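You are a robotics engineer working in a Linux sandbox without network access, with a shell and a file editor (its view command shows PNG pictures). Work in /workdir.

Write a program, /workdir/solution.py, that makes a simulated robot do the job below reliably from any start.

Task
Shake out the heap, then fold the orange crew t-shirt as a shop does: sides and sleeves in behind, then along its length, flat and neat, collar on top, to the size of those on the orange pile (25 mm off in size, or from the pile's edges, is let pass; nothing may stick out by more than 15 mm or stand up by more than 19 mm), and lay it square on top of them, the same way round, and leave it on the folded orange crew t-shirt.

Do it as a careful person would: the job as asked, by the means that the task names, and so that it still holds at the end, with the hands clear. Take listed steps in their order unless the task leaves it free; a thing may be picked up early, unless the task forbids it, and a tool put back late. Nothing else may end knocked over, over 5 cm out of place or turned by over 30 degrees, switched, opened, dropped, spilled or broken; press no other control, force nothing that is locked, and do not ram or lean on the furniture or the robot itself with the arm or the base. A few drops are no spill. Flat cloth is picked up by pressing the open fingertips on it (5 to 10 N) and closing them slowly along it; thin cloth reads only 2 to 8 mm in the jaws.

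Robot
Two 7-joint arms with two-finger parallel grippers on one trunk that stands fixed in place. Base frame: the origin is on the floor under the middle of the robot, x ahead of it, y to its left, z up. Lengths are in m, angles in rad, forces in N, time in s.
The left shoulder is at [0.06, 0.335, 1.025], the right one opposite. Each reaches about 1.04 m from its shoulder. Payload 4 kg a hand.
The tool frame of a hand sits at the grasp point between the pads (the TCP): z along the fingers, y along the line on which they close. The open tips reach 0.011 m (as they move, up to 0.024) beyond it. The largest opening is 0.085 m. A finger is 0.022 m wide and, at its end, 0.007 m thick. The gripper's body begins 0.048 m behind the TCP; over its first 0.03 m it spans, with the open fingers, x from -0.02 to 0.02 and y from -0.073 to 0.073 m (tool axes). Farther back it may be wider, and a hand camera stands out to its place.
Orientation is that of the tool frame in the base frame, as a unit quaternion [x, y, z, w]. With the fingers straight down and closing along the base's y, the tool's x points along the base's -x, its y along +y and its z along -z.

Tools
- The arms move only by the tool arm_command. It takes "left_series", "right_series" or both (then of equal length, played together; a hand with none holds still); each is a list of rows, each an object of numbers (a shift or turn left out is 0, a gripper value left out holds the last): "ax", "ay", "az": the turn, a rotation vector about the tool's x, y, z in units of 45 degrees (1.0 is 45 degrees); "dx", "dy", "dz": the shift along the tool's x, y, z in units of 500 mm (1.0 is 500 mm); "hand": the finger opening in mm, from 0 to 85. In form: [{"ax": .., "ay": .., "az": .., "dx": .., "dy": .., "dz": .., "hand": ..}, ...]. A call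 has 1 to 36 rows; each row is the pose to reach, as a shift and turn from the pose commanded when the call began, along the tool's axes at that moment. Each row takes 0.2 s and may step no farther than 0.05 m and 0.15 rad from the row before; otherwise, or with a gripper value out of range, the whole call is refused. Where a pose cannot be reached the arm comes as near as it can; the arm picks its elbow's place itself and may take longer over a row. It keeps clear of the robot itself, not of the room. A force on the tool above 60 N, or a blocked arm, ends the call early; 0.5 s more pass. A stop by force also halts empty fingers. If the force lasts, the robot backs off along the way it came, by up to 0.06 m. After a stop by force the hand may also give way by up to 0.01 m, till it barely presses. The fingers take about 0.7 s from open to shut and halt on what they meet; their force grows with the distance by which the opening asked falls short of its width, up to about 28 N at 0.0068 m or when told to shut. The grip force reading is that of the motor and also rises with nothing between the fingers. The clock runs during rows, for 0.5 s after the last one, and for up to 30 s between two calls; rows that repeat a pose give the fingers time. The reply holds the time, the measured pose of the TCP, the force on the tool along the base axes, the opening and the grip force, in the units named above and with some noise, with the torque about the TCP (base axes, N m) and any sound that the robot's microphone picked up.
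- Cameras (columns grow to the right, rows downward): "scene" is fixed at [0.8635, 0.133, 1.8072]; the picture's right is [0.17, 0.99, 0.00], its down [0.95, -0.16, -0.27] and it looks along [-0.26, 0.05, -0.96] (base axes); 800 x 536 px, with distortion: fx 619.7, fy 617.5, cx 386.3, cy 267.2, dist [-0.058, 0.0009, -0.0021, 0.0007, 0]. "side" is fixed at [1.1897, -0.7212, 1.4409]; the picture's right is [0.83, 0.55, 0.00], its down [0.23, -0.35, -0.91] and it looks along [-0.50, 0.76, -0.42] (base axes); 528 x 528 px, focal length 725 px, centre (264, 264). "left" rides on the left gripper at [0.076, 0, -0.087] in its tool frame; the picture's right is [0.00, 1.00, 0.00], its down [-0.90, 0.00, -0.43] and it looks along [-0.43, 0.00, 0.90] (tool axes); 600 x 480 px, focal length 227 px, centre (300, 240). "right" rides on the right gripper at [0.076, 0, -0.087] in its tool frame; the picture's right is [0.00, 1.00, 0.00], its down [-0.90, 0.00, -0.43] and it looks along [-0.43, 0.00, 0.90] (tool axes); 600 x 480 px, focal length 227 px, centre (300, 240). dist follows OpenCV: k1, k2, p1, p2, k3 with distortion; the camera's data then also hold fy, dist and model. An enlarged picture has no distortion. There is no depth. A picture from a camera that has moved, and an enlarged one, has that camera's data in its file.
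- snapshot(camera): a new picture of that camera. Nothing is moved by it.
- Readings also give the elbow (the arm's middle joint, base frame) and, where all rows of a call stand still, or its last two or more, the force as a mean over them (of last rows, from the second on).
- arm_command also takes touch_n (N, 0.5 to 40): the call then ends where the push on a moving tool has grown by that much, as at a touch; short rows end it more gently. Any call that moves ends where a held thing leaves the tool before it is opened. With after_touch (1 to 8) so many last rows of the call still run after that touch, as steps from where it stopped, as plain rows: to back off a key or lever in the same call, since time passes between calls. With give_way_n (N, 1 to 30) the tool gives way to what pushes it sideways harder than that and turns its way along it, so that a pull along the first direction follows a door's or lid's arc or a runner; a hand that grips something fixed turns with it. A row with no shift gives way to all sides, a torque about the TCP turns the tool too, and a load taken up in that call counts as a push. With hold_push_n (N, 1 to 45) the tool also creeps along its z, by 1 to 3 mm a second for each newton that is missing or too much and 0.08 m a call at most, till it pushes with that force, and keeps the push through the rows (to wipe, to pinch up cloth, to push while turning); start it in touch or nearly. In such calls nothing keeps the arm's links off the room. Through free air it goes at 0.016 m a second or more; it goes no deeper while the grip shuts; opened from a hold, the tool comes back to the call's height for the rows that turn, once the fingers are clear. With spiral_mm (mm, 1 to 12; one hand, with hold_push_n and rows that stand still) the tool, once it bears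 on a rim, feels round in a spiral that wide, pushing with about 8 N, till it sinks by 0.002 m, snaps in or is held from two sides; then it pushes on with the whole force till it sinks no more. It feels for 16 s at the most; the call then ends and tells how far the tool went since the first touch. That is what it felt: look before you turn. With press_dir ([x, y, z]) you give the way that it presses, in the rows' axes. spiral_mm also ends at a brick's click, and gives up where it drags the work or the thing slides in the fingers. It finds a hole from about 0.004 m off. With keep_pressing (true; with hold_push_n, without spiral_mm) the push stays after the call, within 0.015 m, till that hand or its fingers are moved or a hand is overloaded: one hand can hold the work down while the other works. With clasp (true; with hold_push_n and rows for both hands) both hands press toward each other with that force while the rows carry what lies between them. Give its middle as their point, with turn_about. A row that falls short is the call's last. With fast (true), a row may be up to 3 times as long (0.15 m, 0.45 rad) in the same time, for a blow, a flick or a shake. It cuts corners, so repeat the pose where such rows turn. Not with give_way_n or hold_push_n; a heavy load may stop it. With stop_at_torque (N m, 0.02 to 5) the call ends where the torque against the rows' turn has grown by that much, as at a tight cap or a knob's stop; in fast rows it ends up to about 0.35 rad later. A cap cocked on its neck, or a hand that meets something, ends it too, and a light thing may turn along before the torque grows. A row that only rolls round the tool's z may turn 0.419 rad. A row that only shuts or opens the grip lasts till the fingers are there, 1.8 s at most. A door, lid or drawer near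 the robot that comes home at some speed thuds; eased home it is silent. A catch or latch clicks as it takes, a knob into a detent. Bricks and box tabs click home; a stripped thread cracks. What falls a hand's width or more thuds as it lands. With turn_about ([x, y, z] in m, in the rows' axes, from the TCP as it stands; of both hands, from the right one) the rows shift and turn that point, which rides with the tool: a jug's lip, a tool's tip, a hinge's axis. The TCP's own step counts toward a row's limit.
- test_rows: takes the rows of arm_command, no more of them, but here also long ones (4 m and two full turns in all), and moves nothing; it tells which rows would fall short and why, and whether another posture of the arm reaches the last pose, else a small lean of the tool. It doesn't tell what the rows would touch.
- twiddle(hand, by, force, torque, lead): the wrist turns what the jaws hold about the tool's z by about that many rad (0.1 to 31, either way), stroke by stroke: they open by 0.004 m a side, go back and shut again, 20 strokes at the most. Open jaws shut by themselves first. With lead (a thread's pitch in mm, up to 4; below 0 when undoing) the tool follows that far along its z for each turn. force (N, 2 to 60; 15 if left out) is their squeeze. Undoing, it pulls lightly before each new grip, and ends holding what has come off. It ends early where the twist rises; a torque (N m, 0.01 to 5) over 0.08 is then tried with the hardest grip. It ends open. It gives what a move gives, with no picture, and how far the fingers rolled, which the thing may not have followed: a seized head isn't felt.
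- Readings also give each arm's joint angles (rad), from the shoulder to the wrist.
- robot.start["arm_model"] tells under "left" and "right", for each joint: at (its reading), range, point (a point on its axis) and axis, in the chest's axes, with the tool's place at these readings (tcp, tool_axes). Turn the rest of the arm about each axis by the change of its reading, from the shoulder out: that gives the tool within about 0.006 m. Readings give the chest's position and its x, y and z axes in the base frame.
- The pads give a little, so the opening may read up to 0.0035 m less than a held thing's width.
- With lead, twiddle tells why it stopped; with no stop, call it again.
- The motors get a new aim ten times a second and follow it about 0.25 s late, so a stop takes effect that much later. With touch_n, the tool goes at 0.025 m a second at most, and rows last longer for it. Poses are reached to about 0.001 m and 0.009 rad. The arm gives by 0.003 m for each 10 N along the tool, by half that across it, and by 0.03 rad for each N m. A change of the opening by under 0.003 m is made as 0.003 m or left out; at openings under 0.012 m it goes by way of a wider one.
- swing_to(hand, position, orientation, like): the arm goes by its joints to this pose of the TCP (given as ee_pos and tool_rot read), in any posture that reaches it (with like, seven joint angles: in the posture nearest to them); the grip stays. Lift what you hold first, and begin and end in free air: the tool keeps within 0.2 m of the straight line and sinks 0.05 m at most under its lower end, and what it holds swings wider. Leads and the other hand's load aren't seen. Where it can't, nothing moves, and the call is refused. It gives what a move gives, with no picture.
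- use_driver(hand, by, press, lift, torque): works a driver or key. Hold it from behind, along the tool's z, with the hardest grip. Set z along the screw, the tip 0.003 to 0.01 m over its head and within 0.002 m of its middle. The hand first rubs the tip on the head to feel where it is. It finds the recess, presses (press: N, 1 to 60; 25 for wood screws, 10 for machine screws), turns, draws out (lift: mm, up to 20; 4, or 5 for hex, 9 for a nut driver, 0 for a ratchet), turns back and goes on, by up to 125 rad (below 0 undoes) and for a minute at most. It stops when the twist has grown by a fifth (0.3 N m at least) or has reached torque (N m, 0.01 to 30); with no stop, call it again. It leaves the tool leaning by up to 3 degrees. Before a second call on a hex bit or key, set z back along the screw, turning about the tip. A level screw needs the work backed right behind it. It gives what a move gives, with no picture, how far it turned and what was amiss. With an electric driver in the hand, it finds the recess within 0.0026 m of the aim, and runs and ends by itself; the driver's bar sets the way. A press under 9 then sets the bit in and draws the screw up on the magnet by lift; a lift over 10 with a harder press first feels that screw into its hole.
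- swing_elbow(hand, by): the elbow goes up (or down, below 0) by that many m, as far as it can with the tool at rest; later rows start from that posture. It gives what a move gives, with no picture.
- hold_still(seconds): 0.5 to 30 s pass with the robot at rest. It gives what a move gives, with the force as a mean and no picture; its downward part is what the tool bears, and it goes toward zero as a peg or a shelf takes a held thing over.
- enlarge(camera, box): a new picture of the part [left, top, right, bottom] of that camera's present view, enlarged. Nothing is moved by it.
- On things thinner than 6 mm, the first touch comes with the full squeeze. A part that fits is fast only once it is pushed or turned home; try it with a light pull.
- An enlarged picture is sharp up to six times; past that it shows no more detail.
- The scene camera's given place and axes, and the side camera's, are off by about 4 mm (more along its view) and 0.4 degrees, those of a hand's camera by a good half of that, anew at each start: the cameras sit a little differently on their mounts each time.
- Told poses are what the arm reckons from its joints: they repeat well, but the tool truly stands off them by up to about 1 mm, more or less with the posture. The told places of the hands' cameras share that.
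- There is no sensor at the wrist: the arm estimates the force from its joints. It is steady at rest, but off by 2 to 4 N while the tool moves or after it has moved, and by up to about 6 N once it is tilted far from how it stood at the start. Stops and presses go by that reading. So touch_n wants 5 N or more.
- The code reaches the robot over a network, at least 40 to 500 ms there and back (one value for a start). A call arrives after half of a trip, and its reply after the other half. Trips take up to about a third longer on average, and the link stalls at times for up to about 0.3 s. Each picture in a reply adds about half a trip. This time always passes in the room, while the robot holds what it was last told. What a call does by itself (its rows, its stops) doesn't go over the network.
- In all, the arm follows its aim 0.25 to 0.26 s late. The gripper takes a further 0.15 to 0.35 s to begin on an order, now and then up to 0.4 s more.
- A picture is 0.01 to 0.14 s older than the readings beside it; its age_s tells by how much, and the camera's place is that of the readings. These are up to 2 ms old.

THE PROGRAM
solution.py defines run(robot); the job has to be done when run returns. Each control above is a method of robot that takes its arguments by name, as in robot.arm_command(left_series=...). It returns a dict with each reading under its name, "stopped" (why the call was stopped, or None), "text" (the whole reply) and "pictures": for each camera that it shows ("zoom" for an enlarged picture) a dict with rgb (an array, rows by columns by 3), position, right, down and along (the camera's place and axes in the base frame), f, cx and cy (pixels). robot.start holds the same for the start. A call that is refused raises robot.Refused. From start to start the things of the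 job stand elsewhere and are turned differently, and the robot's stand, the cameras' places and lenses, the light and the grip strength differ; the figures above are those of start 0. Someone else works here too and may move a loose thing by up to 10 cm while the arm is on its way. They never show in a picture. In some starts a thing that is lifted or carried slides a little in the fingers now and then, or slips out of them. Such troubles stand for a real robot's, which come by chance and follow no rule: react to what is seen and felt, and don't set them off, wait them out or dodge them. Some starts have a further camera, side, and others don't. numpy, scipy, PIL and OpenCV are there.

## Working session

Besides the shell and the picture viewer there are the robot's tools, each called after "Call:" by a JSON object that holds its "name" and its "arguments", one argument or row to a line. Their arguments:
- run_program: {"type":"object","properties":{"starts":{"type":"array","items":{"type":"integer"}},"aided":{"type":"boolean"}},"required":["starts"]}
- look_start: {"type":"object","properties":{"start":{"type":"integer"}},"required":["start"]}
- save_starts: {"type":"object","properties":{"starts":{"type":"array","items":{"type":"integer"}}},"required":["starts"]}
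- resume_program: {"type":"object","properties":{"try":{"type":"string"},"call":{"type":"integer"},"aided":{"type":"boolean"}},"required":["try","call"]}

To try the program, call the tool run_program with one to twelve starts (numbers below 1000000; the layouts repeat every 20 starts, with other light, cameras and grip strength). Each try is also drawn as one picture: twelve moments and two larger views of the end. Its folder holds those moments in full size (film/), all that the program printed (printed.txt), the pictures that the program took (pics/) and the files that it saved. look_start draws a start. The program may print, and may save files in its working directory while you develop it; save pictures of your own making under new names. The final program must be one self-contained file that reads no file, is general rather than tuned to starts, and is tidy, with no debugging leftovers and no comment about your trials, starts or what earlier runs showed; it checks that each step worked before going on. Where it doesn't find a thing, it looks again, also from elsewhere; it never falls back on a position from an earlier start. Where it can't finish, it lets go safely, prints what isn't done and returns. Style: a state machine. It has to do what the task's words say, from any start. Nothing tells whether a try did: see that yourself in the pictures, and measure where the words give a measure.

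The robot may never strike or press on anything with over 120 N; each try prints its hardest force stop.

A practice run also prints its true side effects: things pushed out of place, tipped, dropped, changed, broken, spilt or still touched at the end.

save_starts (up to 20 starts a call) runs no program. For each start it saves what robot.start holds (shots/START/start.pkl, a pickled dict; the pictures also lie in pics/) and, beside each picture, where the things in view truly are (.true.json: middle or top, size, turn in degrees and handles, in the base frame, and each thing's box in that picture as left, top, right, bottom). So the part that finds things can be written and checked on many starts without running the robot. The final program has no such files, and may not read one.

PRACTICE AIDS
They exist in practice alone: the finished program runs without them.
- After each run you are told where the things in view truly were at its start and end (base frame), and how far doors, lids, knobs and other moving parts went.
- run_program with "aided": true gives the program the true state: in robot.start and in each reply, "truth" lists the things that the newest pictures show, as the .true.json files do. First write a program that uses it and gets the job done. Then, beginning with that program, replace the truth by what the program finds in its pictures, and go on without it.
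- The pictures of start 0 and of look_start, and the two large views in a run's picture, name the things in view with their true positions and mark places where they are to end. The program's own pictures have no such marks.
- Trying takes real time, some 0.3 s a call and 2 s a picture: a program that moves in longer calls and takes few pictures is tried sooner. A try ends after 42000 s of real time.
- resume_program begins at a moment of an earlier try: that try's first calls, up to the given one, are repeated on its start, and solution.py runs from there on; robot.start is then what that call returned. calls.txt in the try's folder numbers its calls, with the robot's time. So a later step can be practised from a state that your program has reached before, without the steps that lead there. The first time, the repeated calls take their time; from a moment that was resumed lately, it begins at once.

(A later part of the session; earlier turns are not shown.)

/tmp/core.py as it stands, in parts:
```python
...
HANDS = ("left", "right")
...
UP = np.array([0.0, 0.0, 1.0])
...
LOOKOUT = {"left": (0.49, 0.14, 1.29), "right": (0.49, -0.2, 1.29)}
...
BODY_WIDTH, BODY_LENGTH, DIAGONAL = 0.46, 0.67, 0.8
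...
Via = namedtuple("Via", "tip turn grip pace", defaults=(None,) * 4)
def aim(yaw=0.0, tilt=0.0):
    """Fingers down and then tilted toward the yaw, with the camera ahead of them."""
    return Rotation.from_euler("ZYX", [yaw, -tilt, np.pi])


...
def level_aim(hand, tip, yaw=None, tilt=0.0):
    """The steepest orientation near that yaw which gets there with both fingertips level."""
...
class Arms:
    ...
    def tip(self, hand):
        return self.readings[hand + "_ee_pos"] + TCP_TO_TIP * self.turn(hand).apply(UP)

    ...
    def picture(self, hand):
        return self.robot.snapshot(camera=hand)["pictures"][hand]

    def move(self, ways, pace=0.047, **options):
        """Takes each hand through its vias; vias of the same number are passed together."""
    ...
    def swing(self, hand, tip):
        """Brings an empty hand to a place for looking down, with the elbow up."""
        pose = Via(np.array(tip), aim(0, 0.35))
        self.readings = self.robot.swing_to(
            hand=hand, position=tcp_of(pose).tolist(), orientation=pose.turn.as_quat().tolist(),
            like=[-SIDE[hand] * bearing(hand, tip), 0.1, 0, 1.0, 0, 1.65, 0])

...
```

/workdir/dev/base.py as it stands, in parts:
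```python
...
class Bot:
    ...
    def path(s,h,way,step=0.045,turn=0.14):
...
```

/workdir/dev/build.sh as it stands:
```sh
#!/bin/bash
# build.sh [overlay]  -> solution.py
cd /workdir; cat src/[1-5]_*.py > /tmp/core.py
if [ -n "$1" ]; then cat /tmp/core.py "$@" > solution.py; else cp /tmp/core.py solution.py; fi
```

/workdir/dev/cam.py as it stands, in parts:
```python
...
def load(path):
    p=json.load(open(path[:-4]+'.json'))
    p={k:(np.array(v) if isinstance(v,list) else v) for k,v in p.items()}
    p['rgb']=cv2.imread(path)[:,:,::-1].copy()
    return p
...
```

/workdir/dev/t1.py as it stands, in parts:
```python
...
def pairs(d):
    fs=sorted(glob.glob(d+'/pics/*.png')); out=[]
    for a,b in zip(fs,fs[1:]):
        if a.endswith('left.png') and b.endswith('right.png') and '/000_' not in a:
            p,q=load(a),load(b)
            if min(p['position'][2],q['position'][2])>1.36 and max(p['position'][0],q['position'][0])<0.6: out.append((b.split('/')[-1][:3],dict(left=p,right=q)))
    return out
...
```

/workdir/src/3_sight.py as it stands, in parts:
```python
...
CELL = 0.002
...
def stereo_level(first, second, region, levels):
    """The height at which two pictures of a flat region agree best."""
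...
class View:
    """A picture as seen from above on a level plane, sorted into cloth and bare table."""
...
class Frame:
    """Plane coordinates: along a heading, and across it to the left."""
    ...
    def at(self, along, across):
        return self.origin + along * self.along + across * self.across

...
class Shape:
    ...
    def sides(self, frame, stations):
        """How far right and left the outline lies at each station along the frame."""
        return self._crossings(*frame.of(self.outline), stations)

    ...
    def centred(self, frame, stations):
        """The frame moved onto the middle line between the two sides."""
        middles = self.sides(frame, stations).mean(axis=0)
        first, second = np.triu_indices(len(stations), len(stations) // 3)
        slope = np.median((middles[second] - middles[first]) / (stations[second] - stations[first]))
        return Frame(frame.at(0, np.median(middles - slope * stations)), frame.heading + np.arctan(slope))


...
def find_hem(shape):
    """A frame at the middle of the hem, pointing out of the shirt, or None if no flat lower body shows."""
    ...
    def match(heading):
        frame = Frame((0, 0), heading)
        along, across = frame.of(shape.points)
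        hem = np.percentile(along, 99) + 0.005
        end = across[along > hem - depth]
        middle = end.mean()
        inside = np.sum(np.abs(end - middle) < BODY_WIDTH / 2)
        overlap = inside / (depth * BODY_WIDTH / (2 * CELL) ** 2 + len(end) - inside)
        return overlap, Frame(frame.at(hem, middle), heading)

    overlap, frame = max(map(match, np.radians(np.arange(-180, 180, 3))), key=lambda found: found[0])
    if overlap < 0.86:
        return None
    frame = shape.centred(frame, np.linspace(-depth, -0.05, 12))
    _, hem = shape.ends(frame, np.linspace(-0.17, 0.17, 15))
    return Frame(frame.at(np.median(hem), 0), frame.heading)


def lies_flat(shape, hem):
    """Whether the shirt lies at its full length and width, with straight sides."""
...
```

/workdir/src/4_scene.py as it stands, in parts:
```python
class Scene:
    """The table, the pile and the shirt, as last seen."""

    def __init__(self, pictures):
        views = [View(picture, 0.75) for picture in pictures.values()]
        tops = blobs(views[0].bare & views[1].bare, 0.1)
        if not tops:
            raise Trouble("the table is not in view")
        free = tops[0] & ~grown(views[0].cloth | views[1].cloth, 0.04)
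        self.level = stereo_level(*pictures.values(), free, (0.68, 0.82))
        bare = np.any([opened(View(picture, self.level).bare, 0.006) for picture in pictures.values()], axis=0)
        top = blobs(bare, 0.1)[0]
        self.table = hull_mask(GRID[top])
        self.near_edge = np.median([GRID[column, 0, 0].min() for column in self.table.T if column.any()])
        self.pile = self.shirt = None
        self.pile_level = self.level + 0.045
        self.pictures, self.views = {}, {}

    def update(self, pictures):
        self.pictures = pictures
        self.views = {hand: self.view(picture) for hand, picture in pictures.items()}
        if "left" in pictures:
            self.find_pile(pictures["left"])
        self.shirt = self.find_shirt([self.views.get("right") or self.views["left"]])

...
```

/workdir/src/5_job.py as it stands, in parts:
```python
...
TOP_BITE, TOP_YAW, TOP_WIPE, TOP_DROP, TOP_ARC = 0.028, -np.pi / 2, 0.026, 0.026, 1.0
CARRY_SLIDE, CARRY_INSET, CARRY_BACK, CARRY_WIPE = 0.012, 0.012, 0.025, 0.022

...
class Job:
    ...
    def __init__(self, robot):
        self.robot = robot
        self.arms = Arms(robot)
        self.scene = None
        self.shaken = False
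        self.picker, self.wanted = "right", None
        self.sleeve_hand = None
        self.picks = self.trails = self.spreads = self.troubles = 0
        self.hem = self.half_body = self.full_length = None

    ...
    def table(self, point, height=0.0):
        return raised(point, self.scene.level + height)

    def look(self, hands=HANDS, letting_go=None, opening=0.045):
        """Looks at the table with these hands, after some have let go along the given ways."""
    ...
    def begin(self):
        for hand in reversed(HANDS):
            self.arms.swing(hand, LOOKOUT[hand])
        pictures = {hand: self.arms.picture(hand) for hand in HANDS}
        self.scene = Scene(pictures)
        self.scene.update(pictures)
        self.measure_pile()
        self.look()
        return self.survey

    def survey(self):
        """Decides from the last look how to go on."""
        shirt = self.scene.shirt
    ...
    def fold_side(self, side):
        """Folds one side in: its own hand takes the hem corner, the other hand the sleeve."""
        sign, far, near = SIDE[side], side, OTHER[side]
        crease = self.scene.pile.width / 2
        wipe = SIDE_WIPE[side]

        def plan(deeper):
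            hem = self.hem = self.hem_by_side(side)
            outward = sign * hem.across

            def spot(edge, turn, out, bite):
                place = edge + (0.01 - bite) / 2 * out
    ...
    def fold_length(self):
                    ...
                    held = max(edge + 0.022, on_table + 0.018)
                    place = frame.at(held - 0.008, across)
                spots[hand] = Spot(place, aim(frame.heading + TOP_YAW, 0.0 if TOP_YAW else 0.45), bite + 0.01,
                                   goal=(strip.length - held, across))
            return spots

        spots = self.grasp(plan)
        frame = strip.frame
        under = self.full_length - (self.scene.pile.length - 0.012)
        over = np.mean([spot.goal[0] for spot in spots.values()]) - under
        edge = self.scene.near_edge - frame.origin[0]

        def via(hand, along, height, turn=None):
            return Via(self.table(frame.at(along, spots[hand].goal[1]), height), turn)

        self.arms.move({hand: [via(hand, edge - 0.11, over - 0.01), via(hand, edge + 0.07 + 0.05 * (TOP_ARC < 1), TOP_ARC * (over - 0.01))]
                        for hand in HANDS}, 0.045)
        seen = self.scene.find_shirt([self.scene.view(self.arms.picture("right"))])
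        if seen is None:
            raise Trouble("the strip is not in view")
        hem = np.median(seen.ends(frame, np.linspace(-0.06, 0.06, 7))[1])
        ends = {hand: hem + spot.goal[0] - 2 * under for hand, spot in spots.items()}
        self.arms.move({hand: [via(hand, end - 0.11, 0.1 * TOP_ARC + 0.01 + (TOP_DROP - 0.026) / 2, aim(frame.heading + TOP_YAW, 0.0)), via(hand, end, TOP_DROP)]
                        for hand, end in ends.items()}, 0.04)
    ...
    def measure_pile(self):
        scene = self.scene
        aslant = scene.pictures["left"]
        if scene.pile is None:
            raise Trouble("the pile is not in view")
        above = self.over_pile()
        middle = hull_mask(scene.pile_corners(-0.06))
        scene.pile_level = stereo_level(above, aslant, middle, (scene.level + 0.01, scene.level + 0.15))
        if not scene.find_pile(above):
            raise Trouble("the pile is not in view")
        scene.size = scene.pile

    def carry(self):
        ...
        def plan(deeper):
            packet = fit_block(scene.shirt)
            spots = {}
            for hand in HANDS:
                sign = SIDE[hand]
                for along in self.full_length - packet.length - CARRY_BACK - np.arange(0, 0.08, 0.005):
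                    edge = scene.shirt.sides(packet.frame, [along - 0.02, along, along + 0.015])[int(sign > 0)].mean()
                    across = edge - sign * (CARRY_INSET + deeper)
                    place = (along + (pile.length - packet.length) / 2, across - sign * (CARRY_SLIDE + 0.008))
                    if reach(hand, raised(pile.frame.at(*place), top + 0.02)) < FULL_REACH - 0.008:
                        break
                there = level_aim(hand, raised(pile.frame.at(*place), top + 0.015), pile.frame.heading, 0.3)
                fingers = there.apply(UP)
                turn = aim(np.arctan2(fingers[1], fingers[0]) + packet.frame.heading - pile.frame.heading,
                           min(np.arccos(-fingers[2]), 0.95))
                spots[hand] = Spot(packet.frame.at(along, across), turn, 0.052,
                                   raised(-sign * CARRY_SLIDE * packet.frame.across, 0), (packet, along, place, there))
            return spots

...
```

```bash
cd /workdir; python3 - <<'E'
import re
def sub(path,a,b,cnt=1):
    s=open(path).read(); assert a in s,(path,a); open(path,'w').write(s.replace(a,b,cnt))
# hem finder: straight sides of the right width, and the far end preferred
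sub('src/3_sight.py','''        overlap = inside / (depth * BODY_WIDTH / (2 * CELL) ** 2 + len(end) - inside)
        return overlap, Frame(frame.at(hem, middle), heading)

    overlap, frame = max(map(match, np.radians(np.arange(-180, 180, 3))), key=lambda found: found[0])
    if overlap < 0.86:
        return None
    frame = shape.centred(frame, np.linspace(-depth, -0.05, 12))
''','''        overlap = inside / (depth * BODY_WIDTH / (2 * CELL) ** 2 + len(end) - inside)
        return overlap + 0.05 * np.cos(heading), Frame(frame.at(hem, middle), heading)

    score, frame = max(map(match, np.radians(np.arange(-180, 180, 3))), key=lambda found: found[0])
    if score < 0.89:
        return None
    stations = np.linspace(-depth, -0.06, 12)
    frame = shape.centred(frame, stations)
    if np.percentile(np.abs(np.abs(shape.sides(frame, stations)) - BODY_WIDTH / 2), 80) > 0.025:
        return None
''')
sub('src/4_scene.py','''    def __init__(self, pictures):
        views = [View(picture, 0.75) for picture in pictures.values()]
''','''    def __init__(self, pictures):
        """Finds the table in two pictures that one camera took from different places."""
        views = [View(picture, 0.75) for picture in pictures]
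''')
sub('src/4_scene.py','stereo_level(*pictures.values(), free','stereo_level(*pictures, free')
sub('src/4_scene.py','0.006) for picture in pictures.values()], axis=0)','0.006) for picture in pictures], axis=0)')
sub('src/5_job.py','''        for hand in reversed(HANDS):
            self.arms.swing(hand, LOOKOUT[hand])
        pictures = {hand: self.arms.picture(hand) for hand in HANDS}
        self.scene = Scene(pictures)
        self.scene.update(pictures)
        self.measure_pile()
        self.look()
        return self.survey
''','''        for hand in reversed(HANDS):
            self.arms.swing(hand, LOOKOUT[hand])
        pictures = [self.arms.picture("left")]
        self.arms.move({"left": [Via(self.arms.tip("left") + (0, 0.3, 0))]}, 0.1)
        pictures.append(self.arms.picture("left"))
        self.scene = Scene(pictures)
        self.scene.update({"left": pictures[0]})
        self.measure_pile()
        self.look()
        return self.survey
''')
sub('src/5_job.py','        scene.size = scene.pile\n','        self.target = scene.pile\n')
sub('src/5_job.py','self.hem = self.half_body = self.full_length = None','self.target = self.hem = self.half_body = self.full_length = None')
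sub('src/5_job.py','crease = self.scene.pile.width / 2','crease = self.target.width / 2')
sub('src/5_job.py','under = self.full_length - (self.scene.pile.length - 0.012)','under = self.full_length - (self.target.length + TOP_EXTRA)')
sub('src/5_job.py','via(hand, edge - 0.11, over - 0.01), via(hand, edge + 0.07 + 0.05','via(hand, edge - TOP_PULL, over - 0.01), via(hand, edge + 0.18 - TOP_PULL + 0.05')
sub('src/5_job.py','CARRY_SLIDE, CARRY_INSET, CARRY_BACK, CARRY_WIPE = 0.012, 0.012, 0.025, 0.022','TOP_PULL, TOP_EXTRA = 0.11, -0.012\nCARRY_SLIDE, CARRY_INSET, CARRY_BACK, CARRY_WIPE, CARRY_TILT0, CARRY_TILT1 = 0.012, 0.012, 0.025, 0.022, 0.95, 0.3')
sub('src/5_job.py','''pile.frame.heading, 0.3)
                fingers = there.apply(UP)
                turn = aim(np.arctan2(fingers[1], fingers[0]) + packet.frame.heading - pile.frame.heading,
                           min(np.arccos(-fingers[2]), 0.95))
''','''pile.frame.heading, CARRY_TILT1)
                fingers = there.apply(UP)
                turn = level_aim(hand, self.table(packet.frame.at(along, across)),
                                 np.arctan2(fingers[1], fingers[0]) + packet.frame.heading - pile.frame.heading,
                                 min(np.arccos(-fingers[2]), CARRY_TILT0))
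''')
E
dev/build.sh; cat > dev/t2.py <<'E'
import sys; sys.path.insert(0,'/workdir/dev')
exec(open('/workdir/dev/t1.py').read().split("if __name__")[0])
for k in (0,1,2,4,6,7,8,9,11,12,13,15):
    d=f'runs/007_start{k}'; P=pairs(d); a=P[0][1]['left']
    L=[load(f) for f in sorted(glob.glob(d+'/pics/*_left.png'))]
    c=[p for p in L[1:] if 1.1<p['position'][2]<1.33 and abs(p['along'][0]+0.14)<0.05]
    out=[]
    for b in c:
        s=Scene([a,b]); out.append((round(s.level,3),round(s.near_edge,3),(b['position']-a['position']).round(2).tolist()))
    s=Scene([a,P[0][1]['right']]); s.level=0.74; s.update(P[0][1]); r=[]
    for n,p in P[1:3]:
        s.update(p); h=find_hem(s.shirt); r.append((n,h and (round(np.degrees(h.heading)),lies_flat(s.shirt,h))))
    print(k,out,r)
E
python3 dev/t2.py
```

```text
0 [(0.741, np.float64(0.402), [0.02, 0.03, -0.24])] [('035', None), ('058', (1, np.False_))]
1 [(0.735, np.float64(0.402), [0.02, 0.03, -0.24])] [('034', (4, False)), ('057', (-7, False))]
2 [(0.739, np.float64(0.392), [0.02, 0.03, -0.24])] [('031', None), ('054', None)]
4 [(0.742, np.float64(0.398), [0.02, 0.03, -0.24])] [('035', (-2, False)), ('057', (3, np.True_))]
6 [(0.737, np.float64(0.396), [0.02, 0.03, -0.24]), (0.739, np.float64(0.396), [0.02, 0.3, -0.14])] [('035', None), ('058', (8, False))]
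7 [(0.737, np.float64(0.398), [0.02, 0.03, -0.24]), (0.74, np.float64(0.398), [0.02, 0.28, -0.14])] [('031', None), ('053', (3, False))]
8 [(0.735, np.float64(0.394), [0.02, 0.03, -0.24])] [('045', None), ('051', None)]
9 [(0.739, np.float64(0.4), [0.02, 0.03, -0.24])] [('043', None), ('049', None)]
11 [(0.74, np.float64(0.4), [0.02, 0.03, -0.24]), (0.741, np.float64(0.4), [0.02, 0.29, -0.14])] [('034', (7, False)), ('057', (0, np.True_))]
12 [(0.742, np.float64(0.4), [0.02, 0.03, -0.24])] [('036', None)]
13 [(0.738, np.float64(0.402), [0.02, 0.03, -0.24])] []
15 [(0.736, np.float64(0.4), [0.02, 0.03, -0.24]), (0.741, np.float64(0.402), [0.02, 0.3, -0.14])] [('035', (-2, False)), ('057', (2, np.True_))]
```

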